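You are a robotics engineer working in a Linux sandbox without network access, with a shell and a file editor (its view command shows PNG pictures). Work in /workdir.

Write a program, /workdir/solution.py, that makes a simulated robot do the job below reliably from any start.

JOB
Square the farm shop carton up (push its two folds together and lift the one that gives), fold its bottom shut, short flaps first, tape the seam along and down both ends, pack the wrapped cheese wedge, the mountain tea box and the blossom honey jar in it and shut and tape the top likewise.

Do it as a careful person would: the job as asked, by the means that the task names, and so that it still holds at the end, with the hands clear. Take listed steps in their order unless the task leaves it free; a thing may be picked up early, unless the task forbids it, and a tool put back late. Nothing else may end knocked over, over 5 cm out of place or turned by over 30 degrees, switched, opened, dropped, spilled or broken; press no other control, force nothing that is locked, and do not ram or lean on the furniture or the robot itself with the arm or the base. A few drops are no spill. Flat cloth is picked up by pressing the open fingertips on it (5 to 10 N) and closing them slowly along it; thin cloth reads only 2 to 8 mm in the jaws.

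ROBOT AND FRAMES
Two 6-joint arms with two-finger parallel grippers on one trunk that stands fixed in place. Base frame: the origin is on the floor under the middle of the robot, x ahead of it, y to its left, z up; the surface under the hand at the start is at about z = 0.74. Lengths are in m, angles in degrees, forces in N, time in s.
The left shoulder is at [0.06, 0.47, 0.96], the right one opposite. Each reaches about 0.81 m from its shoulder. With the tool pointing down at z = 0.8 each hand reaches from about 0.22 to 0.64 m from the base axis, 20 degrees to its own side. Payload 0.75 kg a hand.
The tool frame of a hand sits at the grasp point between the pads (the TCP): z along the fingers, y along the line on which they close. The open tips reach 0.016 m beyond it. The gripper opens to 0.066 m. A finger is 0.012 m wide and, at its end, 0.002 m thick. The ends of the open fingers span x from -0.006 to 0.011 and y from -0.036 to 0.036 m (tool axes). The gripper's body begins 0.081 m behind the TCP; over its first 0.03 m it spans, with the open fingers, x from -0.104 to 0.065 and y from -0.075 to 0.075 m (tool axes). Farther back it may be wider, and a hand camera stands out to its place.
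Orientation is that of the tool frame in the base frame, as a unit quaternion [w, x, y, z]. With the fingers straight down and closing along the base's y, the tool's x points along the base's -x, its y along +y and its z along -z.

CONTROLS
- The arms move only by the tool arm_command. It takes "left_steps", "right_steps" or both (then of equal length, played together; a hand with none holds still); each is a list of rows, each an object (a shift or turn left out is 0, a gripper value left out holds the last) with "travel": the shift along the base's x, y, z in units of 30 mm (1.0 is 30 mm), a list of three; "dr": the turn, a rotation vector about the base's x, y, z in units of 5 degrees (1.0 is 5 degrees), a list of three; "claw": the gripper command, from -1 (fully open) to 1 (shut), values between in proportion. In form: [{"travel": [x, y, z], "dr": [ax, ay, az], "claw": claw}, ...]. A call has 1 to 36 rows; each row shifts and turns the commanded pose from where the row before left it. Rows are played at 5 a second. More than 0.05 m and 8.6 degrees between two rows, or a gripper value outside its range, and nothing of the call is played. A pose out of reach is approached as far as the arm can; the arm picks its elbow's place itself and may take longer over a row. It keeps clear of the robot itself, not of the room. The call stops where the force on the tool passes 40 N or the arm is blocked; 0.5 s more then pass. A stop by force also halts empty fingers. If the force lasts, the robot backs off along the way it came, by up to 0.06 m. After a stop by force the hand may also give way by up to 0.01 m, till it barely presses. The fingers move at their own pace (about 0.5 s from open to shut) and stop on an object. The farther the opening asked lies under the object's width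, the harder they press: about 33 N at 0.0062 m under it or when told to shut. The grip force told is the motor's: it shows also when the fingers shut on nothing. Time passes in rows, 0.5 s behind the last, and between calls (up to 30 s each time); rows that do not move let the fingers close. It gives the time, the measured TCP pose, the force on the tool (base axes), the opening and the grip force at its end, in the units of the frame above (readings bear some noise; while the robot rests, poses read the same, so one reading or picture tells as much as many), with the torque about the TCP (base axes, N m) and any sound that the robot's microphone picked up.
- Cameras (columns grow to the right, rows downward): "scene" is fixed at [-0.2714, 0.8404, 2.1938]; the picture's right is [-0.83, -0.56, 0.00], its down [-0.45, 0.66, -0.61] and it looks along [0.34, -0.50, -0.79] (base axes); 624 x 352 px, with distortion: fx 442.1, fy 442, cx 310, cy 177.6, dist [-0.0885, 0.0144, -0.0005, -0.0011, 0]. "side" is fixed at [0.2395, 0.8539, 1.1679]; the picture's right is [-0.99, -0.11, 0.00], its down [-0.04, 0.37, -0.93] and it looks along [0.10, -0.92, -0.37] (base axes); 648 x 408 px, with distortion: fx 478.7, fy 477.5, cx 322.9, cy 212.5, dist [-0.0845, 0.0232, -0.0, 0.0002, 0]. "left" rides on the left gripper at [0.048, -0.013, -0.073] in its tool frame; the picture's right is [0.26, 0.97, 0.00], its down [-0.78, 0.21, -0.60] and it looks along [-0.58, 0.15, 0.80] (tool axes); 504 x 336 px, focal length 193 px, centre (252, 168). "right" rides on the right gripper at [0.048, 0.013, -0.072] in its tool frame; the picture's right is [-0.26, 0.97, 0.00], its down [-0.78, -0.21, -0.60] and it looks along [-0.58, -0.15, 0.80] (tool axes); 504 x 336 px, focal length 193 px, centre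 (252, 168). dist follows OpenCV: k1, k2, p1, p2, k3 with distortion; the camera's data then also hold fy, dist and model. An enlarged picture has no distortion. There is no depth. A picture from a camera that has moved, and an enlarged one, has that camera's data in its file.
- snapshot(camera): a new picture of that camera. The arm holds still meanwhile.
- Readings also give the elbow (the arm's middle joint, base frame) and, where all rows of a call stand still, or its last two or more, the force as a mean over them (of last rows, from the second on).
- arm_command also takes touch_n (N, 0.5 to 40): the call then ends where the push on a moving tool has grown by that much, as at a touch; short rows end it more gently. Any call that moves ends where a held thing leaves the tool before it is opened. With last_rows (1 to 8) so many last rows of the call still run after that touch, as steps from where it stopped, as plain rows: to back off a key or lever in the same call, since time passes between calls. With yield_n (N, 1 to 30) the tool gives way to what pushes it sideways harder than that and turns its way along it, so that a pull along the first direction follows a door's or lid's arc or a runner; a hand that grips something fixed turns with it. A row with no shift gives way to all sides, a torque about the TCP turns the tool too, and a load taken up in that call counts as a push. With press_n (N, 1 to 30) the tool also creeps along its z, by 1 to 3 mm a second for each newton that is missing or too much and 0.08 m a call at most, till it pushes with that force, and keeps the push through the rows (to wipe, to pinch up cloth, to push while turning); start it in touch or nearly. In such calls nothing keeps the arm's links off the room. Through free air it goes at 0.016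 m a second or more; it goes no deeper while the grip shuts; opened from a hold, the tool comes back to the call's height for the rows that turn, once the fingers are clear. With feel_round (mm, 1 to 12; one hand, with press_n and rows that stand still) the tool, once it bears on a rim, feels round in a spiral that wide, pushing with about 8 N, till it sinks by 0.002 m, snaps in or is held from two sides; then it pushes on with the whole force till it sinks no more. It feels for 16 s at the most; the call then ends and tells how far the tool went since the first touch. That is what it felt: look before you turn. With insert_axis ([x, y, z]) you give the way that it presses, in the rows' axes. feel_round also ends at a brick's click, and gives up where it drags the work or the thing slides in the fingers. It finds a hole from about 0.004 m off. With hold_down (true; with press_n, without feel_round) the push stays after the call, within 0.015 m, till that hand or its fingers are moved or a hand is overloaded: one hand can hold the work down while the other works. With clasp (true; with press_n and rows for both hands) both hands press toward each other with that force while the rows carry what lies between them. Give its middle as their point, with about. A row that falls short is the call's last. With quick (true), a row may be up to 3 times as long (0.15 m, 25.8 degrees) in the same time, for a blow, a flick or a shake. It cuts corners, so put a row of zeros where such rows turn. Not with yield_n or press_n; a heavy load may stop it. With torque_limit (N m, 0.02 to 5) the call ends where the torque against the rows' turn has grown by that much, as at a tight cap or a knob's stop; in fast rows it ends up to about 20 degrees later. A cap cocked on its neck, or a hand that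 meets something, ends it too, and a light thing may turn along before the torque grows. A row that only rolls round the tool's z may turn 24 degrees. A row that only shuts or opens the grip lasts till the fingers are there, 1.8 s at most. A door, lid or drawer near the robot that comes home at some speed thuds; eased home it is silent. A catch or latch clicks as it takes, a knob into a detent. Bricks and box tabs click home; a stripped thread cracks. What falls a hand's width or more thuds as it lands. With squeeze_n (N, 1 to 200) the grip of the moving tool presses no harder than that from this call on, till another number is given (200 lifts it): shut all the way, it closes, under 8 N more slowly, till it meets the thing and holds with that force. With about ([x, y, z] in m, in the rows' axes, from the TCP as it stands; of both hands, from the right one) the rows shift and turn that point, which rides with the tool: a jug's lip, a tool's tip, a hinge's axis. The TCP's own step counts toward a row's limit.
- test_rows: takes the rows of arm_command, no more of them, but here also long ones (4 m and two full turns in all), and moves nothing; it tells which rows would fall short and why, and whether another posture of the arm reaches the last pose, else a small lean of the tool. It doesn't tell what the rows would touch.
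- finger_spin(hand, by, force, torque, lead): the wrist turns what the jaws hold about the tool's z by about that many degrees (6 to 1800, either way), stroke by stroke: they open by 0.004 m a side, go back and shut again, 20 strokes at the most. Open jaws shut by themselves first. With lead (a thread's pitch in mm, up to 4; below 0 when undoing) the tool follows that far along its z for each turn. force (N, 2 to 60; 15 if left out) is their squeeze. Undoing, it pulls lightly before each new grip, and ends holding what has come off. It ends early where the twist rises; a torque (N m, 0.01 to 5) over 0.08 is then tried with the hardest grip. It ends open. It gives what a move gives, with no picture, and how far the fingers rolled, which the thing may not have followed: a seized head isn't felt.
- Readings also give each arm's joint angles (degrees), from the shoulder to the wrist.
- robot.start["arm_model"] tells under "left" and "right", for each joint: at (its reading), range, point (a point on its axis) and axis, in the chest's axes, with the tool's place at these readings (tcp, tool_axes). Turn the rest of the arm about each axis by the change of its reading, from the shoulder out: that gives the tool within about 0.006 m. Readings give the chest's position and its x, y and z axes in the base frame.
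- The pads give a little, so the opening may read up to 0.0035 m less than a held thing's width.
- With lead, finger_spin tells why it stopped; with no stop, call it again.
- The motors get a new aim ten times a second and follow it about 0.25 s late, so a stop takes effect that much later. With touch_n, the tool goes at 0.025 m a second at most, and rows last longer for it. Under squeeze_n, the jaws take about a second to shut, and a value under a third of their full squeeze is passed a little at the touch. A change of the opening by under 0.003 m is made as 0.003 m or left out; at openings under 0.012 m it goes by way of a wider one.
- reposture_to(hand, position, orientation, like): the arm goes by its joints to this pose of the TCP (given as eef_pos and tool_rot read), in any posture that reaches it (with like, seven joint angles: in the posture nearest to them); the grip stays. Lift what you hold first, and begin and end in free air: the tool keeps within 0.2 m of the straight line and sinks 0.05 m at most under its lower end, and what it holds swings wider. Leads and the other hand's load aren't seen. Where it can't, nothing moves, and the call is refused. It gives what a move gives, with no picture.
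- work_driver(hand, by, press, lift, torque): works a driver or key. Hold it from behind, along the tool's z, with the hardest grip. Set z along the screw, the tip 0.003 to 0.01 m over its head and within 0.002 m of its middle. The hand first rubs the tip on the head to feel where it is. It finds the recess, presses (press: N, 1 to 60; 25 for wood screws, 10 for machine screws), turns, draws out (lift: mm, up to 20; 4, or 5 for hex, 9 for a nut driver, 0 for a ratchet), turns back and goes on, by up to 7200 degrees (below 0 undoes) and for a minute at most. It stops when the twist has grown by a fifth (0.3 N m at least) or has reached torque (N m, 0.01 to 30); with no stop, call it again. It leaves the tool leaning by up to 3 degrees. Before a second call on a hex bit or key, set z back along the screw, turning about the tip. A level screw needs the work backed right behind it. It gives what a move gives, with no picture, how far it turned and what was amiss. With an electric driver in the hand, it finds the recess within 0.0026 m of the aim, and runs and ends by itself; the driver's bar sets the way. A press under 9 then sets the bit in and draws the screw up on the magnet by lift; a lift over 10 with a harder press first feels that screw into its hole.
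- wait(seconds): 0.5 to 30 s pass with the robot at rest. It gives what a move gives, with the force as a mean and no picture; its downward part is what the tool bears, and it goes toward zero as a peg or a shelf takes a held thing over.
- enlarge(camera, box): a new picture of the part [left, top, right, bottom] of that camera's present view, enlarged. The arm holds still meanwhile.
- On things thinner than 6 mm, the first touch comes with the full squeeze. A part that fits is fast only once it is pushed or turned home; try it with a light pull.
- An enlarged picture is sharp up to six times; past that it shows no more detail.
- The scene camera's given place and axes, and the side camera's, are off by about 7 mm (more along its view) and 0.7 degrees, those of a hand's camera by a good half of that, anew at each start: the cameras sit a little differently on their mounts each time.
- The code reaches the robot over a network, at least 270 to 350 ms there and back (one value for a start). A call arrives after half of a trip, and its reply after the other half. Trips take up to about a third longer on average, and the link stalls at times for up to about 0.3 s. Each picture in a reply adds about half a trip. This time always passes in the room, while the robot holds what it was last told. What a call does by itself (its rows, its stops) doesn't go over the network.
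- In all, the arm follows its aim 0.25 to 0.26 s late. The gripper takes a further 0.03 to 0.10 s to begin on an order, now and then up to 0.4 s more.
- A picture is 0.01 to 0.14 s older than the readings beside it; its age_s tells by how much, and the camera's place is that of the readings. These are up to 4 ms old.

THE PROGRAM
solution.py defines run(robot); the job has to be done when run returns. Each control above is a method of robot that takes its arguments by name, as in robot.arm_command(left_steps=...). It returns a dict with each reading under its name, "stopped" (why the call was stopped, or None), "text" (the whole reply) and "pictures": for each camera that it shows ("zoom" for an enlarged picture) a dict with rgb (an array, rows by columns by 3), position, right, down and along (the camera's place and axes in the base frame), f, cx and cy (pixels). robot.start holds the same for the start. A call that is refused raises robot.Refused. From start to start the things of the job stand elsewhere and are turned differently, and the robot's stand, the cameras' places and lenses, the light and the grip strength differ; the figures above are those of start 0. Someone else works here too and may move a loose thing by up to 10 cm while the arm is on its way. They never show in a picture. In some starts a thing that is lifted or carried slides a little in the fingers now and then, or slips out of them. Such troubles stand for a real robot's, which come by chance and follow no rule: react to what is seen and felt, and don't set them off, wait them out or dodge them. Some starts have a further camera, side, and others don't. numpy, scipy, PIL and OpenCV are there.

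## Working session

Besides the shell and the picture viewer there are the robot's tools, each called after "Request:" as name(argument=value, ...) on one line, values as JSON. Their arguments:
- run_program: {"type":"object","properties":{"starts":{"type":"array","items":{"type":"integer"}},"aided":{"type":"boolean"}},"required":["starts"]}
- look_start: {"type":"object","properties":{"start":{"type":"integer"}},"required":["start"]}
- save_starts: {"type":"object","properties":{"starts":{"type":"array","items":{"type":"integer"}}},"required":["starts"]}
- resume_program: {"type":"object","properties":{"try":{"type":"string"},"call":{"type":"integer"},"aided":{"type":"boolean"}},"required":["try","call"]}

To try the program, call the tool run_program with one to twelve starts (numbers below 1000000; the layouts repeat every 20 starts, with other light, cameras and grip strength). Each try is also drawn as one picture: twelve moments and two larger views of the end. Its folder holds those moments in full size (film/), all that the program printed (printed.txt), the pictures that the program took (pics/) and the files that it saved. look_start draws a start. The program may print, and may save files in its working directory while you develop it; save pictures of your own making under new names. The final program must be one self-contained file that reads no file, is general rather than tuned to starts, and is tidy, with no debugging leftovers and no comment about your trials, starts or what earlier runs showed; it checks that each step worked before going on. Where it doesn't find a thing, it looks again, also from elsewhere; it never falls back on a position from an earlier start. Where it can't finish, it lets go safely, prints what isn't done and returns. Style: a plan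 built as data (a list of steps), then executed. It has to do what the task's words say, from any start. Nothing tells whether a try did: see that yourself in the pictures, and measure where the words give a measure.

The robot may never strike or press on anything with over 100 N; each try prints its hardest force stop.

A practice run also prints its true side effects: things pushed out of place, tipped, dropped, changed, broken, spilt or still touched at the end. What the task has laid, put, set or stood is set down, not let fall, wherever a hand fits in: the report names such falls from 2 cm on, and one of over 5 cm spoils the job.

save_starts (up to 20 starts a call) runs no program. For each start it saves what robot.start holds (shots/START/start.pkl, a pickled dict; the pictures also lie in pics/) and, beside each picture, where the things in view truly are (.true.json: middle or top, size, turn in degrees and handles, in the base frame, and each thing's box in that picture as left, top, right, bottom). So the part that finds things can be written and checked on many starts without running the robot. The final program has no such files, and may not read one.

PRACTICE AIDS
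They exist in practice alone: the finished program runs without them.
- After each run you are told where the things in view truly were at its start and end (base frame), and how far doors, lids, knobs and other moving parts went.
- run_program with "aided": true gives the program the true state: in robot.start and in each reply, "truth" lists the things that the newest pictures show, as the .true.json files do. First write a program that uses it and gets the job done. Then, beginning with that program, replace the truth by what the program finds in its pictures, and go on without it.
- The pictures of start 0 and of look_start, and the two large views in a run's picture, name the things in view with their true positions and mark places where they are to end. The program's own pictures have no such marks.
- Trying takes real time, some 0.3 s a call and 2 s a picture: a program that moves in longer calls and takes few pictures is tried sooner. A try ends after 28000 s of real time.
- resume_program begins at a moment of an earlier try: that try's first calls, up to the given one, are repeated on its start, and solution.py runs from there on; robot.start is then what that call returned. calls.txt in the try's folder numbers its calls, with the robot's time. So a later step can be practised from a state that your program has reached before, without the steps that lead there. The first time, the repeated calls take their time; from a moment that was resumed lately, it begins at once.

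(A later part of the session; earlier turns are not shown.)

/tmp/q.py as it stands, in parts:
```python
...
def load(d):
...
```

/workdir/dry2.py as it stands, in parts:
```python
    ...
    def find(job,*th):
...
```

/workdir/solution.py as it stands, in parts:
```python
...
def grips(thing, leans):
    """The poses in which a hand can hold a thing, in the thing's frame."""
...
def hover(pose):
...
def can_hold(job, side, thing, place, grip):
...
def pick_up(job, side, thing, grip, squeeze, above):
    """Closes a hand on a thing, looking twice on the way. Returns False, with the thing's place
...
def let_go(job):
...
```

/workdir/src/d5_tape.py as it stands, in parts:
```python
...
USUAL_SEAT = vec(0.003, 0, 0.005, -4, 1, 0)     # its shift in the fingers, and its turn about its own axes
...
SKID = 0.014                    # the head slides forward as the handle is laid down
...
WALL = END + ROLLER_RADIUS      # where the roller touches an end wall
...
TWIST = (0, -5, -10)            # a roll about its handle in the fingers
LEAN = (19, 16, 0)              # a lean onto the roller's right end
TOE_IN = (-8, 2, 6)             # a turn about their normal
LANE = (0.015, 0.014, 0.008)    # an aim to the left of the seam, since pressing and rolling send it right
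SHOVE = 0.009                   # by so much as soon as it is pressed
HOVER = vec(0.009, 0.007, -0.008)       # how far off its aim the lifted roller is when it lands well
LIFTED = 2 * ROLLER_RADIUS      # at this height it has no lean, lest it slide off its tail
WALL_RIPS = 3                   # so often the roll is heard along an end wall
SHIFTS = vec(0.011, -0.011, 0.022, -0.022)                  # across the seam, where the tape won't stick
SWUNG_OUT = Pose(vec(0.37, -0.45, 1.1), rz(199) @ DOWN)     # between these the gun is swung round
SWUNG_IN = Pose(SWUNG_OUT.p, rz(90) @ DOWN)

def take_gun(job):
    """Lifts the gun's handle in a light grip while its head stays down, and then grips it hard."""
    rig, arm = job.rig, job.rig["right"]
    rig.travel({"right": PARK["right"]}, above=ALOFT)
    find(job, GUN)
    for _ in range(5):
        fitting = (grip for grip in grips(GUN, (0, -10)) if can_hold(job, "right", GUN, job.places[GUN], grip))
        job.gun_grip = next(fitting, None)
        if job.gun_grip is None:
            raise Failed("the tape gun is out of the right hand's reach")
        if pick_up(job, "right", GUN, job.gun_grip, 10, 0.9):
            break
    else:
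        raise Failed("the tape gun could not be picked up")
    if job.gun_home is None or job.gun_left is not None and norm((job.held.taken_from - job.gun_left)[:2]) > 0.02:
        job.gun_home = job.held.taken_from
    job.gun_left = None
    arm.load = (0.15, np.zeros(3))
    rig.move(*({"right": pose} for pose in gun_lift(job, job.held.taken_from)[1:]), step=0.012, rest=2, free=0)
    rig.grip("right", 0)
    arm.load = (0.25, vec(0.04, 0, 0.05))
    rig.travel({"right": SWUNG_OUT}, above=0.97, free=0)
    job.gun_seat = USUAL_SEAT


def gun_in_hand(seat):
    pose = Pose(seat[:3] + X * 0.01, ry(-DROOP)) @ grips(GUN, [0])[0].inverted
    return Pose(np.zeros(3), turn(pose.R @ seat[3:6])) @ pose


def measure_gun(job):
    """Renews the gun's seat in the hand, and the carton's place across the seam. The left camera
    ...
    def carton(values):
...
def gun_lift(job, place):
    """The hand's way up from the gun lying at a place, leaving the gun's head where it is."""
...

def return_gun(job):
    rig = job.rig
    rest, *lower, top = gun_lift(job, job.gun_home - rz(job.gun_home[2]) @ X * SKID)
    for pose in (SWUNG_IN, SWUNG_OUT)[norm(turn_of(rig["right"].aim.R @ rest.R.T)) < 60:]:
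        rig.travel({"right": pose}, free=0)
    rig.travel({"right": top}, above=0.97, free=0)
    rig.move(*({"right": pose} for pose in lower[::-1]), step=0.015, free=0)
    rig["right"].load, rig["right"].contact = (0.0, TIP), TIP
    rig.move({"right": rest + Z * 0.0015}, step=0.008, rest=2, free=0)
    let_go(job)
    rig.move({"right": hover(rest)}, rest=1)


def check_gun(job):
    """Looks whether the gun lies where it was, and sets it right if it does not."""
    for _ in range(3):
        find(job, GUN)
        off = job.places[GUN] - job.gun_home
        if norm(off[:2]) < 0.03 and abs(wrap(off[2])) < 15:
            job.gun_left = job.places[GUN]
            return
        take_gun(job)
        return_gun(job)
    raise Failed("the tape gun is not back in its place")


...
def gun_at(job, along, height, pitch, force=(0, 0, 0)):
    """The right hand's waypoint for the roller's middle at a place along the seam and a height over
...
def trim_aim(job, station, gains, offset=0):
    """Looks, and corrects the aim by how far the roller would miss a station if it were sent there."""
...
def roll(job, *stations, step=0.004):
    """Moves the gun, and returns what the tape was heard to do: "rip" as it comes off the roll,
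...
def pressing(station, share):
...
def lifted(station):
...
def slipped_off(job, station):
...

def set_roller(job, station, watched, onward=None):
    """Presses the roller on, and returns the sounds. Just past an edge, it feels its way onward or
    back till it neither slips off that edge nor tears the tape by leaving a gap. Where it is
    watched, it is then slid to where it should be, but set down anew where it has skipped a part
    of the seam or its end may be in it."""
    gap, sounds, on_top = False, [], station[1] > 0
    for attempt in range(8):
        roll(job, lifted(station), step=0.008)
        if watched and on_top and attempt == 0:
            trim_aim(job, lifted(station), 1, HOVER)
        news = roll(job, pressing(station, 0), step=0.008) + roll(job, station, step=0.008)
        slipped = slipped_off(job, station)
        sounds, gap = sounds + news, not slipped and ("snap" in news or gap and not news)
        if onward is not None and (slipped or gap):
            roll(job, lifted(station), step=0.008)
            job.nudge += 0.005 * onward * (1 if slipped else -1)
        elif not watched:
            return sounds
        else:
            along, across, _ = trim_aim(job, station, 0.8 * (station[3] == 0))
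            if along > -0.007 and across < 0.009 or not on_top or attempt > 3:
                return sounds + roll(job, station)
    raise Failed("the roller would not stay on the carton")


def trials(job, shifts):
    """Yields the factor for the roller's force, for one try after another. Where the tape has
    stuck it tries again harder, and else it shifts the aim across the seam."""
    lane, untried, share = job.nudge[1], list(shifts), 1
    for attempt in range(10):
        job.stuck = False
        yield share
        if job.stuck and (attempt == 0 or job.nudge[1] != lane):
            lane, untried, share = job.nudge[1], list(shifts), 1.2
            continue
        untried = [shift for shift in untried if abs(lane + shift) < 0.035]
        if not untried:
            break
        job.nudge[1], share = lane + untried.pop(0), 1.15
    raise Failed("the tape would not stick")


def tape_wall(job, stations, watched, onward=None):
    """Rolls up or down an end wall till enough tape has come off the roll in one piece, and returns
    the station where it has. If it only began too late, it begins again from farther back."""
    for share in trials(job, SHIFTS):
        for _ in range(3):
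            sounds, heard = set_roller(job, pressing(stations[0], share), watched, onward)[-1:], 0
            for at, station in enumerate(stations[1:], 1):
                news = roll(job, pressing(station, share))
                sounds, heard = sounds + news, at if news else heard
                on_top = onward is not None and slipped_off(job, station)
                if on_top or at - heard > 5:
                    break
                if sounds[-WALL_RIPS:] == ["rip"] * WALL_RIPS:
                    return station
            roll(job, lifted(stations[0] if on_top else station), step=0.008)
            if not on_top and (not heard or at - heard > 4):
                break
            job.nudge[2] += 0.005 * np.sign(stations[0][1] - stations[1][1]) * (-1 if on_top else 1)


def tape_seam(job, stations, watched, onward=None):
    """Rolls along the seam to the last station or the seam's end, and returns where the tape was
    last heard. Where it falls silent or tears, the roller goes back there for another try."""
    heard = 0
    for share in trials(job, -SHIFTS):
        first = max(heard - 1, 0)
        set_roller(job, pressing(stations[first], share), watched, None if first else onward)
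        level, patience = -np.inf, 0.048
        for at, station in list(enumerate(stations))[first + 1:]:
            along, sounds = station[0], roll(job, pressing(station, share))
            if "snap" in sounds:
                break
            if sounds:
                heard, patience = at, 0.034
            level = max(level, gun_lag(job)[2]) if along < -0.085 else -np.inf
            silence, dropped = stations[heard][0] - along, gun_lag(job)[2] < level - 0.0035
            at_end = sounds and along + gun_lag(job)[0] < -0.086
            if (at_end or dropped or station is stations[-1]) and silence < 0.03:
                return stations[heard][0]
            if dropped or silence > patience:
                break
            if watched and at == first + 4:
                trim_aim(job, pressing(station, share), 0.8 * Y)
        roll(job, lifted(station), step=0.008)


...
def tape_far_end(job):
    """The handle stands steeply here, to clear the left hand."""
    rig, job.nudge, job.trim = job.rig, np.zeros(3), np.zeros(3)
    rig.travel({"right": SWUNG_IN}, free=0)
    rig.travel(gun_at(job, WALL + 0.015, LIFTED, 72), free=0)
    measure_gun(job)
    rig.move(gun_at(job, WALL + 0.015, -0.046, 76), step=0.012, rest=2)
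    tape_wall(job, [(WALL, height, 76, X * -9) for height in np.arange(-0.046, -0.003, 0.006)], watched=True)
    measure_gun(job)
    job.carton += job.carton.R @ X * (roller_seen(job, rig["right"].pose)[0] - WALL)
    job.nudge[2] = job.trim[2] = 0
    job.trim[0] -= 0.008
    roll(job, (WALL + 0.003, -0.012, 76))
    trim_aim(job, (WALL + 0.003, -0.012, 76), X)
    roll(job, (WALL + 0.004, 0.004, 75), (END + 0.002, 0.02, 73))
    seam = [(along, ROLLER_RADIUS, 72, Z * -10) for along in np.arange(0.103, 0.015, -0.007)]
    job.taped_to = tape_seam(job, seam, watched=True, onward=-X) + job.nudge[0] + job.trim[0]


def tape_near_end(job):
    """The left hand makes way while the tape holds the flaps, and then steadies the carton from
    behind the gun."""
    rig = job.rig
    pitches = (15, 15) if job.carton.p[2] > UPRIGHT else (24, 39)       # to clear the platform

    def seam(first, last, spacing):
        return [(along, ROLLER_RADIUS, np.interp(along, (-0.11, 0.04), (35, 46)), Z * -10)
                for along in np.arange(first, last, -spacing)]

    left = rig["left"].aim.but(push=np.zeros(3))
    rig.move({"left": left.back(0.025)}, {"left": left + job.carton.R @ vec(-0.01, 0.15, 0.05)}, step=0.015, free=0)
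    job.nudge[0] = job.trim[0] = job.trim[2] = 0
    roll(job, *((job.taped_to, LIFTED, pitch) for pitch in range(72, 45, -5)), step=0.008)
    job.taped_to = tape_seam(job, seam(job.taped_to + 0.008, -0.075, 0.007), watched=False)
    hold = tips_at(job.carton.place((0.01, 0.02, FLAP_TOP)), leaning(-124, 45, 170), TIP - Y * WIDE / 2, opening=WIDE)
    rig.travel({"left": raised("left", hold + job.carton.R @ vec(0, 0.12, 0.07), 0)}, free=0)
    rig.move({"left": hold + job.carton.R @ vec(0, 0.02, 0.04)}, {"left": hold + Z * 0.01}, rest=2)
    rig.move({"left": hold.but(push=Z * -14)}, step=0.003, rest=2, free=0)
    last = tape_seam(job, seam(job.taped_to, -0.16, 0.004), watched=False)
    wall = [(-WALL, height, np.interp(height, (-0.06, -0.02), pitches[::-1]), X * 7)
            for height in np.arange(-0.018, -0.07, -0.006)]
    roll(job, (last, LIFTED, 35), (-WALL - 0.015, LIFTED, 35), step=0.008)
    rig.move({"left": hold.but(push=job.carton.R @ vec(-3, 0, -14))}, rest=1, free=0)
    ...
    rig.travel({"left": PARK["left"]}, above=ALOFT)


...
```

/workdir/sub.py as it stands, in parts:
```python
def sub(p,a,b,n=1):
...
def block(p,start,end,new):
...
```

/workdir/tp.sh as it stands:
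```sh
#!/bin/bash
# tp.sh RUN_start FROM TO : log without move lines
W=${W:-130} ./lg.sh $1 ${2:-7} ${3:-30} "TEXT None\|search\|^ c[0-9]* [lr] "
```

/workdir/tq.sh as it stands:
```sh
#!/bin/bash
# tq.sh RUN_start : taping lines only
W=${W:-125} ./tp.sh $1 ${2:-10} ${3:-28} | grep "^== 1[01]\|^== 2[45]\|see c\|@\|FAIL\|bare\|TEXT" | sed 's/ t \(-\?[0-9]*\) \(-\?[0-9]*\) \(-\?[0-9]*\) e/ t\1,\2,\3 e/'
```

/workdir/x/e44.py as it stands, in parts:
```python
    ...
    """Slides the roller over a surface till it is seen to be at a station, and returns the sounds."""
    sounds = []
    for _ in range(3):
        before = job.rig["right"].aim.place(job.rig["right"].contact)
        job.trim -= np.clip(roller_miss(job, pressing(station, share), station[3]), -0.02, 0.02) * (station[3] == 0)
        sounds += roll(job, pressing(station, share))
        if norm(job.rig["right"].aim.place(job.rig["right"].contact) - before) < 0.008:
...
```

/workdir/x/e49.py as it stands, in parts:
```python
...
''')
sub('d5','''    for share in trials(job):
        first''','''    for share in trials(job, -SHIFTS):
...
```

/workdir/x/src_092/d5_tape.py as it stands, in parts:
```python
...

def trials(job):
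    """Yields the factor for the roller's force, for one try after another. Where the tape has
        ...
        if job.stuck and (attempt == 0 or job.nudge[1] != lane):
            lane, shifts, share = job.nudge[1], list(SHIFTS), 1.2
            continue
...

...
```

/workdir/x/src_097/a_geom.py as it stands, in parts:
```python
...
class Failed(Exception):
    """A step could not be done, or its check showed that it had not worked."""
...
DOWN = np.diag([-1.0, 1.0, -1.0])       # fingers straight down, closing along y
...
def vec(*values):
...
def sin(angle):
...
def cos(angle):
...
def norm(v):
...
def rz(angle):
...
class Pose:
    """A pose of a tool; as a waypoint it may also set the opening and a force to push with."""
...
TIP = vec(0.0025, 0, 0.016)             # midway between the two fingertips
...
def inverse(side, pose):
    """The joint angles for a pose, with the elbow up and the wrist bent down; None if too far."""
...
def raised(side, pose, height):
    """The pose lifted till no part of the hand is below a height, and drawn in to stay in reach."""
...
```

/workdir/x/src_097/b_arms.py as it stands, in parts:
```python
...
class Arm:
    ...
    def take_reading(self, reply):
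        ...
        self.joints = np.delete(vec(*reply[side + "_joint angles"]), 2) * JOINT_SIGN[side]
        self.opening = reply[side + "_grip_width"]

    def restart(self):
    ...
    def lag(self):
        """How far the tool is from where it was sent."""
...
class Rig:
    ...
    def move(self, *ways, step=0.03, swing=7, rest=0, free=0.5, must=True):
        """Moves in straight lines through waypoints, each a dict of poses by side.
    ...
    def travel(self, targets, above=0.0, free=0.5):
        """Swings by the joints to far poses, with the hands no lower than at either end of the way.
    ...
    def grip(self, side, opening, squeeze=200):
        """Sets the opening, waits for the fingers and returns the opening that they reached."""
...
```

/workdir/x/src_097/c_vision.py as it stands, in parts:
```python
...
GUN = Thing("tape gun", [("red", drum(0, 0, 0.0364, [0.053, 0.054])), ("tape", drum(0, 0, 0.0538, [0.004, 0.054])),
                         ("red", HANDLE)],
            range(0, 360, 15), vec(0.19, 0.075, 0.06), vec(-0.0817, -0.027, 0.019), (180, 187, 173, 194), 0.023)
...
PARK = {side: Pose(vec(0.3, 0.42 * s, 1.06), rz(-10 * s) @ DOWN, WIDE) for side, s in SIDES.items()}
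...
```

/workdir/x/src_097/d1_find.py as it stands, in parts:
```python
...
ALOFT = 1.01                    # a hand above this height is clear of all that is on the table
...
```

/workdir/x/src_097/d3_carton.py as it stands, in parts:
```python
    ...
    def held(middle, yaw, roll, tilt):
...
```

View /workdir/v/a.png

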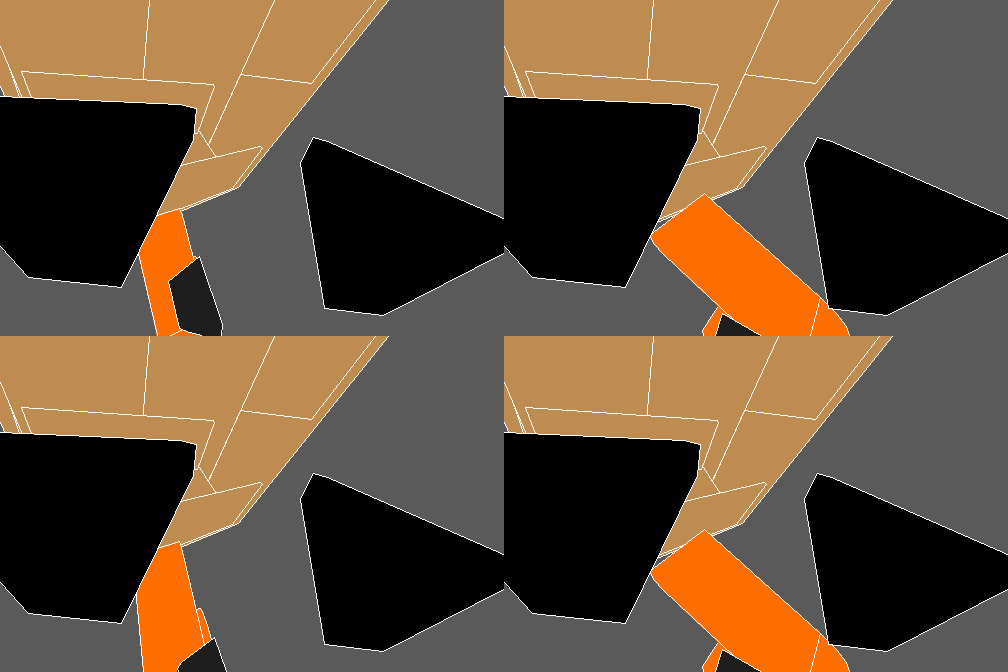

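```bash
cd /workdir; ./tq.sh 097_start31 10 11 | cut -c1-170 | head -22; echo;  ./tq.sh 097_start31 24 25 | cut -c1-170 | head -40; echo; ./tq.sh 097_start35 24 24 | cut -c1-170 | head -30
```

```text
== 10 tape the bottom's far end (call 173)
 see c178 -1 -0 7 -2 3 0 26/55 82 c0.8 | 145 25 23 p71 ax -4 1 | @142 25 29 p71 ax -6 -1 C 0 2 0
.c183 125 0 -46 f9 t0,0,0 e 9 -5 -2 M-1.7 @126 -5 -42 p77 ax -3 8 C -1 -0 -1 R
 see c186 0 0 4 -3 2 7 50/83 64 c0.8 | 126 -6 -45 p78 ax -3 9 | @126 -5 -42 p77 ax -3 8 C -1 2 0
.c189 125 0 -40 f9 t0,3,1 e 9 -4 -6 M-1.3 @125 -2 -40 p78 ax -4 8 C -1 2 0 R
..c193 125 0 -22 f9 t0,3,1 e 8 -4 -3 M-1.3 @127 -2 -19 p77 ax -3 8 C -1 2 -0 R
 see c196 -1 0 3 -7 2 7 55/78 61 c0.8 | 127 -4 -21 p77 ax -0 9 | @126 -2 -19 p78 ax -2 8 C -1 2 0
c198 128 0 -12 f0 t-8,3,0 e 0 4 -13 M0.3 @136 13 -21 p71 ax -5 5 C -3 2 0 R
 see c201 0 0 4 -6 3 7 47/77 53 c0.7 | 142 13 -23 p69 ax -3 6 | @136 13 -21 p72 ax -5 5 C -3 2 0
 see c206 2 0 6 -6 2 4 48/56 79 c0.7 | 100 15 13 p67 ax -1 -3 | @102 16 19 p67 ax -2 -5 C -3 2 0
.c209 103 0 12 f10 t-9,-0,-4 e 3 -2 -7 M-.7 @112 -3 14 p67 ax -0 -13 C -3 2 0 R
 see c212 3 -0 6 -5 3 5 48/59 77 c0.7 | 112 -0 7 p67 ax -1 -12 | @112 -3 14 p67 ax -0 -13 C -3 2 0
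..... see c220 1 -1 4 -5 3 6 48/60 66 c0.6 | 120 -16 2 p61 ax -1 -9 | @120 -18 7 p61 ax -1 -9 C -3 2 0
..c224 54 0 12 f10 t-16,21,-4 e 1 -1 -8 M-.5 @64 8 13 p64 ax 1 -9 C -3 3 0 R
.c227 40 0 12 f10 t-16,21,-4 e 7 -1 -7 M-.5 @54 7 12 p65 ax 1 -9 C -3 3 0 R
..c231 19 0 12 f10 t-16,21,-4 e 6 -1 -8 M-.5 @34 8 13 p64 ax 1 -9 C -3 3 0 R
== 11 tape the bottom's seam and near end (call 232)
.c237 11 0 12 f10 t0,21,0 e 1 2 -5 M-.8 @9 -1 13 p44 ax -8 -9 C -4 6 -0 R
.c240 -3 0 12 f10 t0,21,0 e 5 1 -7 M-.6 @2 -4 12 p42 ax -9 -9 C -4 6 -0 R
..c244 -24 0 12 f10 t0,21,0 e 4 1 -8 M-.5 @-20 -3 12 p41 ax -8 -9 C -4 6 -0 R
.c247 -38 0 12 f10 t0,21,0 e 4 1 -6 M-.7 @-34 -3 13 p40 ax -9 -9 C -4 6 -0 R
..c251 -59 0 12 f10 t0,21,0 e 3 2 -7 M-.7 @-56 -3 13 p39 ax -9 -9 C -4 6 -0 R

== 24 tape the top's far end (call 470)
 see c475 0 0 15 -1 10 0 46/57 59 c0.7 | 139 63 17 p72 ax -2 -7 | @140 58 21 p72 ax -4 -7 C 0 5 1
.c480 125 0 -46 f9 t0,0,0 e 10 -7 -1 M-1.8 @124 -12 -44 p78 ax -6 8 C 0 5 1 R
 see c483 -1 0 16 -3 8 7 44/79 60 c0.7 | 127 -10 -46 p78 ax -4 9 | @127 -12 -44 p78 ax -6 8 C 0 5 1
c485 125 0 -46 f9 t0,4,1 e 11 -7 -12 M-1.3 @126 -10 -54 p78 ax -4 8 C 0 5 1 SR
c487 125 0 -40 f9 t0,4,1 e 10 -8 -13 M-1.5 @123 -10 -49 p79 ax -4 8 C 0 5 1 SR
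c489 125 0 -34 f9 t0,4,1 e 10 -7 -1 M-1.4 @126 -5 -33 p78 ax -3 7 C 0 5 1 R
..c493 125 0 -16 f9 t0,4,1 e 10 -6 -4 M-1.1 @127 -5 -18 p77 ax -4 7 C 0 5 1 R
 see c496 0 0 17 -3 8 8 53/73 68 c0.7 | 127 -2 -19 p78 ax -4 8 | @126 -4 -18 p78 ax -5 7 C 0 5 1
c498 128 0 -12 f0 t-8,4,0 e 2 1 -14 M0.3 @148 9 -20 p68 ax -6 4 C -2 5 1 R
 see c501 0 0 18 -5 9 7 35/73 66 c0.7 | 148 12 -23 p69 ax -5 5 | @148 8 -20 p69 ax -7 4 C -2 5 1
 see c506 2 0 17 -1 9 -0 51/60 67 c0.7 | 79 21 10 p72 ax -5 -6 | @77 16 14 p72 ax -7 -7 C -2 5 1
.c509 103 0 12 f10 t-2,-3,0 e 3 -1 -6 M-.4 @94 -2 15 p74 ax -6 -15 C -2 5 1 R
 see c512 2 -0 16 1 10 -1 48/67 77 c0.8 | 95 4 12 p73 ax -8 -15 | @94 -2 15 p74 ax -6 -15 C -2 5 1
.c516 103 0 12 f10 t4,-2,0 e 10 -5 -9 M-.7 @115 -9 10 p72 ax -7 -14 C -2 5 1 
 see c519 2 -0 17 2 9 -1 44/69 89 c0.7 | 113 -5 5 p73 ax -8 -13 | @115 -8 10 p72 ax -7 -14 C -2 6 1
..... see c527 4 -0 20 1 9 1 48/71 108 c0.7 | 112 -8 5 p67 ax -6 -13 | @112 -11 12 p66 ax -4 -14 C -2 6 1
c529 68 0 12 f10 t-3,17,0 e 5 -3 -10 M-.2 @73 14 14 p70 ax -7 -15 C -2 5 1 R
c531 61 0 12 f10 t-3,17,0 e 6 -3 -9 M-.3 @67 14 14 p70 ax -7 -15 C -2 5 1 R
..c535 40 0 12 f10 t-3,17,0 e 6 -3 -9 M-.2 @47 14 14 p70 ax -8 -15 C -2 5 1 R
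.c538 26 0 12 f10 t-3,17,0 e 5 -3 -9 M-.2 @31 14 14 p70 ax -7 -15 C -2 5 1 R
.c545 31 0 12 f10 t0,17,0 e 4 -1 -3 M-.9 @25 25 15 p47 ax -4 -18 C -3 7 -0 
........c557 31 -11 12 f12 t0,17,0 e 5 -0 -1 M-1.1 @26 15 16 p47 ax -4 -18 C -3 7 -0 
.c560 17 -11 12 f12 t0,17,0 e 5 -0 -2 M-1.0 @13 15 15 p45 ax -4 -18 C -3 7 -0 R
..c564 -4 -11 12 f12 t0,17,0 e 6 -0 -3 M-1.1 @-6 14 15 p44 ax -3 -17 C -3 7 -0 R
..c568 -25 -11 12 f12 t0,17,0 e 7 0 -3 M-1.3 @-25 14 14 p42 ax -3 -17 C -3 7 -0 R
.c571 -39 -11 12 f12 t0,17,0 e 5 -1 -3 M-1.4 @-40 15 15 p41 ax -2 -17 C -3 7 -0 R
..c575 -60 -11 12 f12 t0,17,0 e 6 -0 -4 M-1.3 @-58 15 16 p38 ax -2 -17 C -3 7 -0 R
.c585 -60 -11 12 f10 t0,17,0 e 4 0 -1 M-1.2 @-64 20 15 p40 ax -3 -19 C -3 7 -0 
.............c602 -60 -22 12 f12 t0,17,0 e 2 0 -1 M-1.4 @-66 10 15 p40 ax -2 -19 C -3 7 -0 
....c608 -80 -22 12 f12 t0,17,0 e 5 1 -5 M-1.2 @-78 9 15 p37 ax -2 -18 C -3 6 -0 R
...c613 -96 -22 12 f12 t0,17,0 e 3 0 -5 M-1.2 @-95 10 15 p35 ax -1 -19 C -3 6 -0 R
.c619 -125 -22 -18 f7 t0,17,0 e 15 1 0 M0.4 @-102 13 11 p19 ax 19 7 C -3 6 -0 
.c624 -125 -22 -23 f7 t0,17,0 e 11 2 2 M0.2 @-104 14 11 p18 ax 19 8 C -3 6 -0 
.......c635 -125 -11 -23 f8 t0,17,0 e 14 2 2 M0.2 @-97 21 13 p18 ax 18 8 C -2 6 -0 
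.c640 -125 -11 -28 f8 t0,17,0 e -6 -2 -2 M1.4 @-131 24 -13 p23 ax 20 5 C -2 6 -0 
.......c651 -125 -33 -28 f8 t0,17,0 e -7 -3 -1 M1.5 @-132 1 -12 p23 ax 20 5 C -2 6 -0 R
.c654 -125 -33 -40 f8 t0,17,0 e -10 -2 -4 M0.8 @-131 4 -23 p25 ax 20 6 C -2 6 -0 R
..c658 -125 -33 -58 f8 t0,17,0 e -12 -3 -3 M1.0 @-132 5 -44 p32 ax 20 5 C -2 6 -0 R
.c661 -125 -33 -48 f3 t0,17,0 e -4 -1 -8 M0.6 @-135 5 -52 p48 ax 20 4 C -2 6 -0 S

== 24 tape the top's far end (call 460)
 see c465 -20 0 11 -8 9 1 24/44 35 c0.8 | 136 71 32 p71 ax 6 -3 | @140 64 21 p72 ax -4 -5 C 3 4 2
.c470 125 0 -46 f9 t0,0,0 e 6 -4 -1 M-1.6 @128 5 -63 p78 ax -10 2 C 3 4 2 R
 see c473 -9 0 19 -2 12 3 39/85 38 c0.8 | 116 15 -62 p81 ax -5 2 | @128 5 -63 p78 ax -9 2 C 3 4 2
c475 125 0 -46 f9 t0,-3,1 e 11 -6 -2 M-1.5 @125 -13 -48 p79 ax -9 6 C 3 4 2 SR
.c478 125 0 -34 f9 t0,-3,1 e 11 -7 -3 M-1.5 @126 -13 -37 p79 ax -10 6 C 3 4 2 R
..c482 125 0 -16 f9 t0,-3,1 e 10 -6 -3 M-1.5 @126 -13 -19 p79 ax -10 6 C 3 4 2 R
 see c485 -9 1 20 -1 12 6 48/73 51 c0.7 | 125 -6 -19 p79 ax -4 7 | @127 -13 -19 p79 ax -11 6 C 3 5 2
c487 128 0 -12 f0 t-8,-3,0 e -0 3 -13 M0.4 @127 3 -25 p74 ax -12 3 C 3 5 2 R
 see c490 -7 0 23 -1 12 1 40/73 41 c0.7 | 127 11 -27 p74 ax -8 4 | @127 3 -25 p74 ax -12 3 C 3 5 2
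 see c495 -5 0 25 -1 12 1 44/56 41 c0.8 | 104 18 11 p70 ax -5 -7 | @103 7 17 p70 ax -9 -7 C 3 5 2
.c498 103 0 12 f10 t3,-8,-2 e 2 -3 -6 M-.3 @106 -12 15 p70 ax -9 -16 C 4 5 2 R
 see c501 -4 0 25 0 14 1 46/63 47 c0.7 | 108 -2 9 p71 ax -6 -15 | @107 -12 15 p70 ax -9 -16 C 4 5 2
..... FAILED c509 the tape gun is not in the hand as it should be ['tape_far_end:1940', 'tape_seam:1910', 'trim_aim:1791']
 c518 TEXT stopped in row 8 (right hand): the force on the tool passed its limit at 40 N (the readings are from after the sto
 c525 TEXT stopped in row 8 (right hand): the force on the tool passed its limit at 40 N (the readings are from after the sto
 c532 TEXT stopped in row 8 (right hand): the force on the tool passed its limit at 40 N (the readings are from after the sto
```

```bash
cd /workdir; ls shots | head -30 | tr '\n' ' '; python3 - <<'E'
import json,glob
for s in range(20):
    T={}
    for f in glob.glob(f'shots/{s}/**/*.true.json',recursive=True):
        d=json.load(open(f)); d=d if isinstance(d,list) else d.get('things',d)
        for t in d: T[t['name']]=t
    if s==0: print([k for k in T if 'carton' not in k]); print({k:v for k,v in T.items() if 'leaf' in k or 'gun' in k})
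    print(s,*[(k[-7:],v.get('centre'),v.get('size'),v.get('yaw')) for k,v in T.items() if 'leaf' in k or 'gun' in k])
E
```

```text
0 1 10 11 12 13 14 15 16 17 18 19 2 3 4 5 6 7 8 9 ['wrapped cheese wedge', 'mountain tea box', 'blossom honey jar', 'leaflet', 'red tape gun']
{'leaflet': {'name': 'leaflet', 'centre': [0.66, -0.177, 0.873], 'size': [0.42, 0.193, 0.265], 'yaw': -91.0, 'tilt': 0, 'foot_top_z': [0.74, 1.005], 'box': [13, 197, 89, 334]}, 'red tape gun': {'name': 'red tape gun', 'centre': [0.365, -0.506, 0.769], 'size': [0.307, 0.125, 0.058], 'yaw': 28.0, 'tilt': 0, 'foot_top_z': [0.74, 0.798], 'handles': [[0.291, -0.565, 0.769]]}}
0 ('leaflet', [0.66, -0.177, 0.873], [0.42, 0.193, 0.265], -91.0) ('ape gun', [0.365, -0.506, 0.769], [0.307, 0.125, 0.058], 28.0)
1
2
3 ('leaflet', [0.691, -0.281, 0.873], [0.42, 0.193, 0.265], -90.0)
4
5
6 ('ape gun', [0.346, -0.431, 0.769], [0.307, 0.125, 0.058], 15.0)
7
8 ('leaflet', [0.647, -0.309, 0.873], [0.42, 0.193, 0.265], -101.0)
9 ('leaflet', [0.679, -0.25, 0.873], [0.42, 0.193, 0.265], -90.0) ('ape gun', [0.344, -0.586, 0.769], [0.307, 0.125, 0.058], 10.0)
10
11 ('leaflet', [0.749, -0.212, 0.873], [0.42, 0.193, 0.265], -107.0) ('ape gun', [0.574, -0.607, 0.769], [0.307, 0.125, 0.058], 18.0)
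12
13 ('leaflet', [0.684, -0.249, 0.873], [0.42, 0.193, 0.265], -87.0) ('ape gun', [0.408, -0.596, 0.769], [0.307, 0.125, 0.058], -13.0)
14
15
16 ('leaflet', [0.744, -0.222, 0.873], [0.42, 0.193, 0.265], -89.0)
17 ('leaflet', [0.705, -0.359, 0.873], [0.42, 0.193, 0.265], -93.0) ('ape gun', [0.399, -0.587, 0.769], [0.307, 0.125, 0.058], 4.0)
18
19 ('ape gun', [0.394, -0.536, 0.769], [0.307, 0.125, 0.058], 10.0) ('leaflet', [0.729, -0.2, 0.873], [0.42, 0.193, 0.265], -90.0)
```

```bash
cd /workdir; grep -n "c51[5-8] r\|c50[0-9] r" runs/097_start35/log.txt | cut -c1-170; cat dry2.py | head -60
```

```text
435: c515 r [ 0.366 -0.451  1.103] e [-3.7 -0.5  2.6] [-0.6  0.2 -0.2] F [ -9  -2 -10] M [-0.1 -0.1  0. ] w 0.0218 q [  3 -10  92   0  98 165]
436: c516 r [ 0.444 -0.587  0.92 ] e [1.3 0.6 6.8] [-0.7 -0.9 -0.5] F [0 0 7] M [-0.1 -0.1 -0. ] w 0.0218 q [-18  12 101   0  66 156]
437: c517 r [ 0.372 -0.596  0.809] e [-1.   0.2  5.4] [-0.6 -0.4 -0.6] F [ 2 -1  3] M [-0.1 -0.1 -0. ] w 0.0218 q [-22  15 123   0  41 152]
439: c518 r [ 0.373 -0.598  0.778] e [0. 0. 0.] [0. 0. 0.] F [ 0 -1  3] w 0.0218 q [-23  20 125   0  34 150]
"""kinematic dry run of solution.py with vision replaced by nominal values: python3 dry2.py [starts]"""
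import sys,os,pickle,types,numpy as np,time,glob,json
from scipy.spatial.transform import Rotation as Ro
def things(s):
    T={}
    for k in glob.glob(f'/workdir/shots/{s}/**/*.true.json',recursive=True):
        d=json.load(open(k)); d=d if isinstance(d,list) else d.get('things',d)
        for t in d: T[t['name']]=t
    T.setdefault('red tape gun',{'centre':[0.394,-0.536,0.769],'yaw':10.0}); T.setdefault('farm shop carton',{'centre':[.386,-.197,.74],'yaw':-102.6})
    return T
def dry(st):
    d=pickle.load(open(f'/workdir/shots/{st}/start.pkl','rb')); T=things(st); os.makedirs('/tmp/dry',exist_ok=True); os.chdir('/tmp/dry')
    S=types.ModuleType('S'); sys.modules['S']=S; exec(compile(open('/workdir/solution.py').read().replace('resistance() < 0.008','False'),'solution.py','exec'),S.__dict__)
    W={th:np.r_[T[n]['centre'][:2],T[n]['yaw']] for n,th in(('wrapped cheese wedge',S.CHEESE),('mountain tea box',S.TEA),('blossom honey jar',S.JAR),('red tape gun',S.GUN),('farm shop carton',S.FLAT_CARTON))}
    W[S.GUN][:2]+=(S.rz(W[S.GUN][2])@[.0367,.0098,0])[:2]; c=W[S.FLAT_CARTON]; c[:2]+=(S.rz(c[2])@[.075,0,0])[:2]; c[2]+=90
    S.Rig.look=lambda self,side:types.SimpleNamespace(truth={},tool=self[side].pose,saturation=0,value=0,past_fingers=np.zeros(1),project=lambda p:p)
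    def search(views,th,known=None):
        if known is not None: W[th]=np.array(known,float)
        return W[th].copy()
    S.search=search; S.likely_places=lambda v,th:[W[th]]; S.covered=lambda *a:np.zeros(1)
    S.calibrate=lambda rig,v,g:types.SimpleNamespace(values=g,support=1); S.fit_carton=lambda v,sh,g,sp:g[{'centre_carton':3,'square_carton':-1}.get(sys._getframe(2).f_code.co_name,0)]
    seen=set(); S.is_packed=lambda job,t:t in seen or seen.add(t)
    sb=S.slide_box
    def slide(job,th):
        r=sb(job,th)
        return r
    mv=S.Rig.move
    S.measure_held=lambda job:None; S.measure_gun=lambda job:None; S.trim_aim=lambda *a:np.zeros(3); S.roller_seen=lambda *a:np.r_[.125,0,0]; S.overlap=lambda *a:1; S.sample=lambda im,p:np.zeros(p.shape[:-1]); cnt=__import__('itertools').count()
    pu=S.pick_up; width=[0.003]
    def pick(job,side,th,*a): width[0]=th.grip_width; S.say('   pick',side,th.name,job.places[th]); r=pu(job,side,th,*a); width[0]=0.003; return r
    S.pick_up=pick
    fd=S.find
    def find(job,*th):
        f=sys._getframe(1)
        if f.f_code.co_name=='slide_box': W[th[0]]=W[th[0]]+f.f_locals['shift']; S.say('   slid',th[0].name,f.f_locals['side'],f.f_locals['tilt'],f.f_locals['shift'])
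        return fd(job,*th)
    S.find=find
    lim=np.array([(-170,170),(-100,68),(20,170),(-170,170),(11,122),(-172,172)])
    class Rb:
        Refused=ValueError
        def __init__(s):
            s.r=dict(d,stopped=None,text='chest axes ]] heard: rip snap',clock=0); s.start=dict(s.r); s.bad={}
            s.P={h:S.Pose(np.array(d[h+'_eef_pos']),Ro.from_quat(np.roll(d[h+'_tool_rot'],-1)).as_matrix()) for h in('left','right')}
        def arm_command(s,**k):
            n=max(len(k.get(h+'_steps',[])) for h in('left','right')); bad=set(); gap=1
            for i in range(n):
              for h in('left','right'):
                if h+'_steps' not in k: continue
                row=k[h+'_steps'][i]; q0=S.inverse(h,s.P[h])
                P=S.Pose(s.P[h].p+0.03*np.array(row.get('travel',[0,0,0])),S.turn(5*np.array(row.get('dr',[0,0,0])))@s.P[h].R); q=S.inverse(h,P)
                if q is None: bad.add(h+' reach'); P=S.raised(h,P,0); q=S.inverse(h,P)
                s.P[h]=P
                for j in np.where((q<lim[:,0])|(q>lim[:,1]))[0]: bad.add('%s q%d=%d'%(h,j+1,round(q[j]/5)*5))
                if np.abs(q-q0).max()>25: bad.add(h+' jump')
                s.r[h+'_eef_pos']=P.p; s.r[h+'_tool_rot']=np.roll(Ro.from_matrix(P.R).as_quat(),1); s.r[h+'_joint angles']=np.insert(q*S.JOINT_SIGN[h],2,0)
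                if 'claw' in row: s.r[h+'_grip_width']=max((1-row['claw'])*0.033,width[0])
              gap=min(gap,np.linalg.norm(s.P['left'].place(H)[:,None]-s.P['right'].place(H),axis=2).min())
            if gap<.03: bad.add('gap %.3f'%gap)
            if bad: S.say('   !!! c%d'%(S.SPY.n+1),sorted(bad))
            F=[f.name for f in __import__('traceback').extract_stack()]
```

```bash
cd /workdir; cat sub.py; cat > x/e55.py <<'E'
from sub import *
sub('b','''        self.opening = reply[side + "_grip_width"]
''','''        self.opening, self.moment = reply[side + "_grip_width"], vec(*reply[side + "_moment"])
''')
sub('d5','LEAN = (19, 16, 0) ','LEAN = (18, 16, 0) ')
sub('d5','LANE = (0.015, 0.014, 0.008)','LANE = (0.012, 0.014, 0.008)')
block('d5','SHIFTS = vec(','def gun_in_hand','''SHIFTS = vec(-0.011, 0.011, -0.022, 0.022)      # across the seam, where the tape won't stick
SWING = {way: Pose(vec(0.37 - 0.08 * cos(way), -0.53 - 0.08 * sin(way), 0.95), rz(180 + way) @ DOWN)
         for way in range(30, 331, 30)}         # the hand's poses that turn the hanging gun on the spot
OVER_CARTON = 1.07              # a hand at this height carries the gun clear of the carton


def lift_gun(job):
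    """Lifts the gun's handle in a light grip while its head stays down, and then grips it hard."""
    rig, arm = job.rig, job.rig["right"]
    rig.travel({"right": PARK["right"]}, above=ALOFT)
    find(job, GUN)
    for _ in range(5):
        fitting = (grip for grip in grips(GUN, (0, -10)) if can_hold(job, "right", GUN, job.places[GUN], grip))
        job.gun_grip = next(fitting, None)
        if job.gun_grip is None:
            raise Failed("the tape gun is out of the right hand's reach")
        if pick_up(job, "right", GUN, job.gun_grip, 10, 0.9):
            break
    else:
        raise Failed("the tape gun could not be picked up")
    if job.gun_home is None or job.gun_left is not None and norm((job.held.taken_from - job.gun_left)[:2]) > 0.02:
        job.gun_home = job.held.taken_from
    job.gun_left, job.gun_seat = None, USUAL_SEAT
    arm.load = (0.15, np.zeros(3))
    rig.move(*({"right": pose} for pose in gun_lift(job, job.held.taken_from)[1:]), step=0.012, rest=2, free=0)
    rig.grip("right", 0)
    arm.load = (0.25, vec(0.04, 0, 0.05))
    rig.move({"right": raised("right", arm.aim, 0.93)}, free=0)


def swing_gun(job, goal):
    """Carries the hanging gun to a pose, low over the free part of the table, turning it the way
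    that the wrist allows."""
    def roll_of(pose):
        return inverse("right", pose)[5]

    rig, arm = job.rig, job.rig["right"]
    if arm.aim.p[1] > -0.3 or arm.aim.R[2, 2] > -cos(15):
        entry = min(SWING.values(), key=lambda pose: abs(roll_of(pose) - roll_of(arm.aim)))
        rig.travel({"right": entry}, above=OVER_CARTON, free=0)
    first, last = roll_of(arm.aim), roll_of(goal)
    stops = [pose for pose in SWING.values() if min(first, last) < roll_of(pose) < max(first, last)]
    rig.move(*({"right": pose} for pose in stops[::1 if first > last else -1] + [goal]), swing=8, free=0)


def take_gun(job):
    """Brings the gun to the carton's far end. If it has slid in the fingers, it is taken anew."""
    for tries_left in (2, 1, 0):
        lift_gun(job)
        swing_gun(job, SWING[270])
        job.nudge, job.trim = np.zeros(3), np.zeros(3)
        job.rig.travel(gun_at(job, WALL + 0.015, LIFTED, 72), above=OVER_CARTON, free=0)
        measure_gun(job)
        slide = job.gun_seat - USUAL_SEAT
        if not tries_left or abs(slide[0]) < 0.012 and slide[2] < 0.007 and slide[4] < 5.5:
            return
        return_gun(job)


''')
block('d5','def return_gun','def check_gun','''def return_gun(job):
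    """Lays the gun down head first. If it has slid in the fingers, it meets the table early."""
    rig, arm = job.rig, job.rig["right"]
    rest, *lower, top = gun_lift(job, job.gun_home - rz(job.gun_home[2]) @ X * SKID)
    swing_gun(job, raised("right", top, 0.93))
    rig.move(*({"right": pose} for pose in [top] + lower[::-1]), step=0.015, free=0)
    arm.load, arm.contact = (0.0, TIP), TIP
    rig.move({"right": rest + Z * 0.03}, step=0.008, rest=2, free=0)
    afloat = arm.lag[2]
    for height in (0.02, 0.01, 0.0015):
        if not rig.move({"right": rest + Z * height}, step=0.006, rest=2, free=0, must=False):
            break
        if arm.lag[2] > afloat + 0.006:
            break
    let_go(job)
    rig.move({"right": hover(rest)}, rest=1)


''')
sub('d5','''        take_gun(job)
        return_gun(job)''','''        lift_gun(job)
        return_gun(job)''')
sub('d5','''    rig, job.nudge, job.trim = job.rig, np.zeros(3), np.zeros(3)
    rig.travel({"right": SWUNG_IN}, free=0)
    rig.travel(gun_at(job, WALL + 0.015, LIFTED, 72), free=0)
    measure_gun(job)
''','''    rig = job.rig
''')
block('d5','def set_roller','def trials','''def set_roller(job, station, watched, onward=None):
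    """Presses the roller on, and returns the sounds. Just past an edge, it feels its way onward or
    back till it neither slips off that edge nor tears the tape by leaving a gap; on the corner
    above a wall it would bear too little moment. Where it is watched, it is then slid to where it
    should be, but set down anew where it has skipped a part of the seam, is about to drop off its
    end or may have its own end in it."""
    gap, sounds, on_top, farthest = False, [], station[1] > 0, -np.inf
    for attempt in range(8):
        roll(job, lifted(station), step=0.008)
        if watched and on_top and attempt == 0:
            trim_aim(job, lifted(station), 1, HOVER)
        news = roll(job, pressing(station, 0), step=0.008) + roll(job, station, step=0.008)
        on_corner = not on_top and attempt < 4 and job.rig["right"].moment @ job.carton.R[:, 1] < 0.75
        slipped = on_corner or slipped_off(job, station)
        sounds, gap = sounds + news, not slipped and ("snap" in news or gap and not news)
        if onward is not None and (slipped or gap):
            roll(job, lifted(station), step=0.008)
            job.nudge += 0.005 * onward * (1 if slipped else -1)
        elif not watched:
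            return sounds
        else:
            along, across, _ = trim_aim(job, station, vec(0.6, 0.8, 0.8) * (station[3] == 0))
            farthest = max(farthest, along)
            if farthest > -0.007 and along < 0.007 and across < 0.009 or not on_top or attempt > 3:
                return sounds + roll(job, station)
    raise Failed("the roller would not stay on the carton")


''')
sub('d5','def trials(job, shifts):','def trials(job):')
sub('d5','lane, untried, share = job.nudge[1], list(shifts), 1\n','lane, untried, share = job.nudge[1], list(SHIFTS), 1\n')
sub('d5','list(shifts), 1.2','list(SHIFTS), 1.2')
sub('d5','''    for share in trials(job, SHIFTS):
        for _ in range(3):
            sounds, heard = set_roller(job, pressing(stations[0], share), watched, onward)[-1:], 0
''','''    sounds = []
    for share in trials(job):
        for _ in range(3):
            sounds, heard = (sounds + set_roller(job, pressing(stations[0], share), watched, onward))[-1:], 0
''')
sub('d5','trials(job, -SHIFTS)','trials(job)')
sub('d5','if watched and at == first + 4:','if watched and at == first + 4 and heard > first:')
sub('d5','''    job.nudge[0] = job.trim[0] = job.trim[2] = 0
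''','''    job.nudge[0], job.trim = 0, np.clip(job.trim, -0.008, 0.008) * Y
''')
E
PYTHONPATH=. python3 x/e55.py && python3 build.py && python3 dry2.py 0 11 6 | grep -v "^The carton is\|^calls\|^Not done\|^Could" | cut -c1-160; python3 - <<'E'
import pickle
d=pickle.load(open('shots/0/start.pkl','rb')); print([k for k in d if 'moment' in k])
E
grep -h "c280 \|c283 \|c278 " runs/097_start31/log.txt | head -3
```

```text
def sub(p,a,b,n=1):
    p='/workdir/src/'+[f for f in __import__('os').listdir('/workdir/src') if f.startswith(p)][0]
    s=open(p).read(); assert s.count(a)>=1,(p,a); open(p,'w').write(s.replace(a,b) if n==0 else s.replace(a,b,n))
def block(p,start,end,new):
    p='/workdir/src/'+[f for f in __import__('os').listdir('/workdir/src') if f.startswith(p)][0]
    s=open(p).read(); a=s.index(start); b=s.index(end,a+1) if end else len(s); open(p,'w').write(s[:a]+new+s[b:])
0 cpu 9 clock 1350
   == 5 fold the bottom's !!! c92 ['gap 0.027']
   == 8 fold the bottom's !!! c106 ['gap 0.026']
11 cpu 8 clock 1334
   == 5 fold the bottom's !!! c89 ['gap 0.027']
   == 8 fold the bottom's !!! c103 ['gap 0.026']
6 cpu 8 clock 1341
   == 5 fold the bottom's !!! c91 ['gap 0.027']
   == 8 fold the bottom's !!! c105 ['gap 0.026']
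['left_moment', 'right_moment']
.c278 -125 0 -18 f7 t 0 21 0 e 18 3 -0 M0.5 @-98 17 14 p9 ax 12 11 C -4 4 0 
.c283 -125 0 -23 f7 t 0 21 0 e -3 -2 1 M0.9 @-129 21 -13 p16 ax 15 5 C -4 4 0 
```

```bash
cd /workdir; PYTHONPATH=. python3 - <<'E'
from sub import *
sub('d5','job.rig["right"].moment @ job.carton.R[:, 1] < 0.75','job.rig["right"].moment[1] < 0.75')
E
cat vd.py; python3 - <<'E'
import pickle,cv2,numpy as np
ims=[]
for run,lo,hi in (('097_start19',318,327),('097_start33',440,457)):
    k=0
    with open(f'runs/{run}/views.pkl','rb') as f:
        while True:
            try: r=pickle.load(f)
            except EOFError: break
            if lo<r['n']<hi and r['side']=='right':
                t=[v for k_,v in r['truth'].items() if 'gun' in k_]; print(run,r['n'],t and {a:t[0][a] for a in ('centre','yaw','tilt','handles')})
                if t and k<3: ims.append(cv2.imdecode(np.frombuffer(r['png'],np.uint8),1)[:,:,::-1]); k+=1
while len(ims)<6: ims.append(0*ims[0])
cv2.imwrite('v/a.png',np.vstack([np.hstack(ims[:3]),np.hstack(ims[3:6])]))
E
```

```text
import pickle,cv2,numpy as np,glob,types,time,sys
from mos import mosaic
np.set_printoptions(precision=3,suppress=True,linewidth=200)
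S=types.ModuleType('S'); sys.modules['S']=S; exec(''.join(open(f).read() for f in sorted(glob.glob('/workdir/src/[a-e]*_*.py'))),S.__dict__)
def recs(run):
    out=[]
    with open(glob.glob(f'runs/{run}')[0]+'/views.pkl','rb') as f:
        while True:
            try: r=pickle.load(f)
            except EOFError: break
            r['pic']['rgb']=cv2.imdecode(np.frombuffer(r['png'],np.uint8),1); out.append(r)
    return out
def arms(): return {s:types.SimpleNamespace(side=s,errors=np.zeros(17)) for s in S.SIDES}
def mkview(r,A,own=False):
    a=A[r['side']]; p=r['pic']; a.opening=r['opening']
    if own: a.errors=r['errors']
    if 'joints' in r: a.joints=r['joints']
    else:
        R=np.array([p['right'],p['down'],p['along']]).T@r['camera'][1].T; a.joints=S.inverse(a.side,S.Pose(np.array(p['position'])-R@r['camera'][0],R))
    a.pose=S.true_pose(a.side,a.joints,a.errors); v=S.View(a,p); v.rec=r; return v
def show(v,parts=None,colour=None,sc=1,reach=3):
    im=v.rec['pic']['rgb'][:,:,::-1].copy()
    if colour:
        e=v.evidence(colour); im[e==0]=im[e==0]//2+(60,0,0); im[e>0]=im[e>0]//2+(0,110,0)
    im=cv2.resize(im,None,fx=sc,fy=sc,interpolation=cv2.INTER_CUBIC)
    if parts is not None:
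        for p in v.project(S.points_of(S.outline(v,parts,v.camera()),parts)): cv2.circle(im,tuple(np.int32(np.clip((p+.5)*sc-.5,-1e4,1e4)*4)),4,(255,0,255),-1,shift=2)
        for p in S.match_edges(v,parts,v.camera(),reach)[1]: cv2.circle(im,tuple(np.int32(((p+.5)*sc-.5)*4)),3,(0,255,255),-1,shift=2)
    return im
def truth(R):
    T={}
    for r in R: T.update(r['truth'])
    return T
097_start19 320 {'centre': [0.271, -0.359, 0.767], 'yaw': 73.0, 'tilt': 175, 'handles': [[0.228, -0.444, 0.761]]}
097_start19 322 {'centre': [0.271, -0.36, 0.767], 'yaw': 73.0, 'tilt': 176, 'handles': [[0.227, -0.444, 0.761]]}
097_start19 324 {'centre': [0.27, -0.36, 0.767], 'yaw': 73.0, 'tilt': 176, 'handles': [[0.226, -0.444, 0.761]]}
097_start19 326 {'centre': [0.268, -0.36, 0.767], 'yaw': 73.0, 'tilt': 175, 'handles': [[0.223, -0.444, 0.761]]}
097_start33 447 []
097_start33 450 []
097_start33 452 []
097_start33 454 []
097_start33 456 []
```

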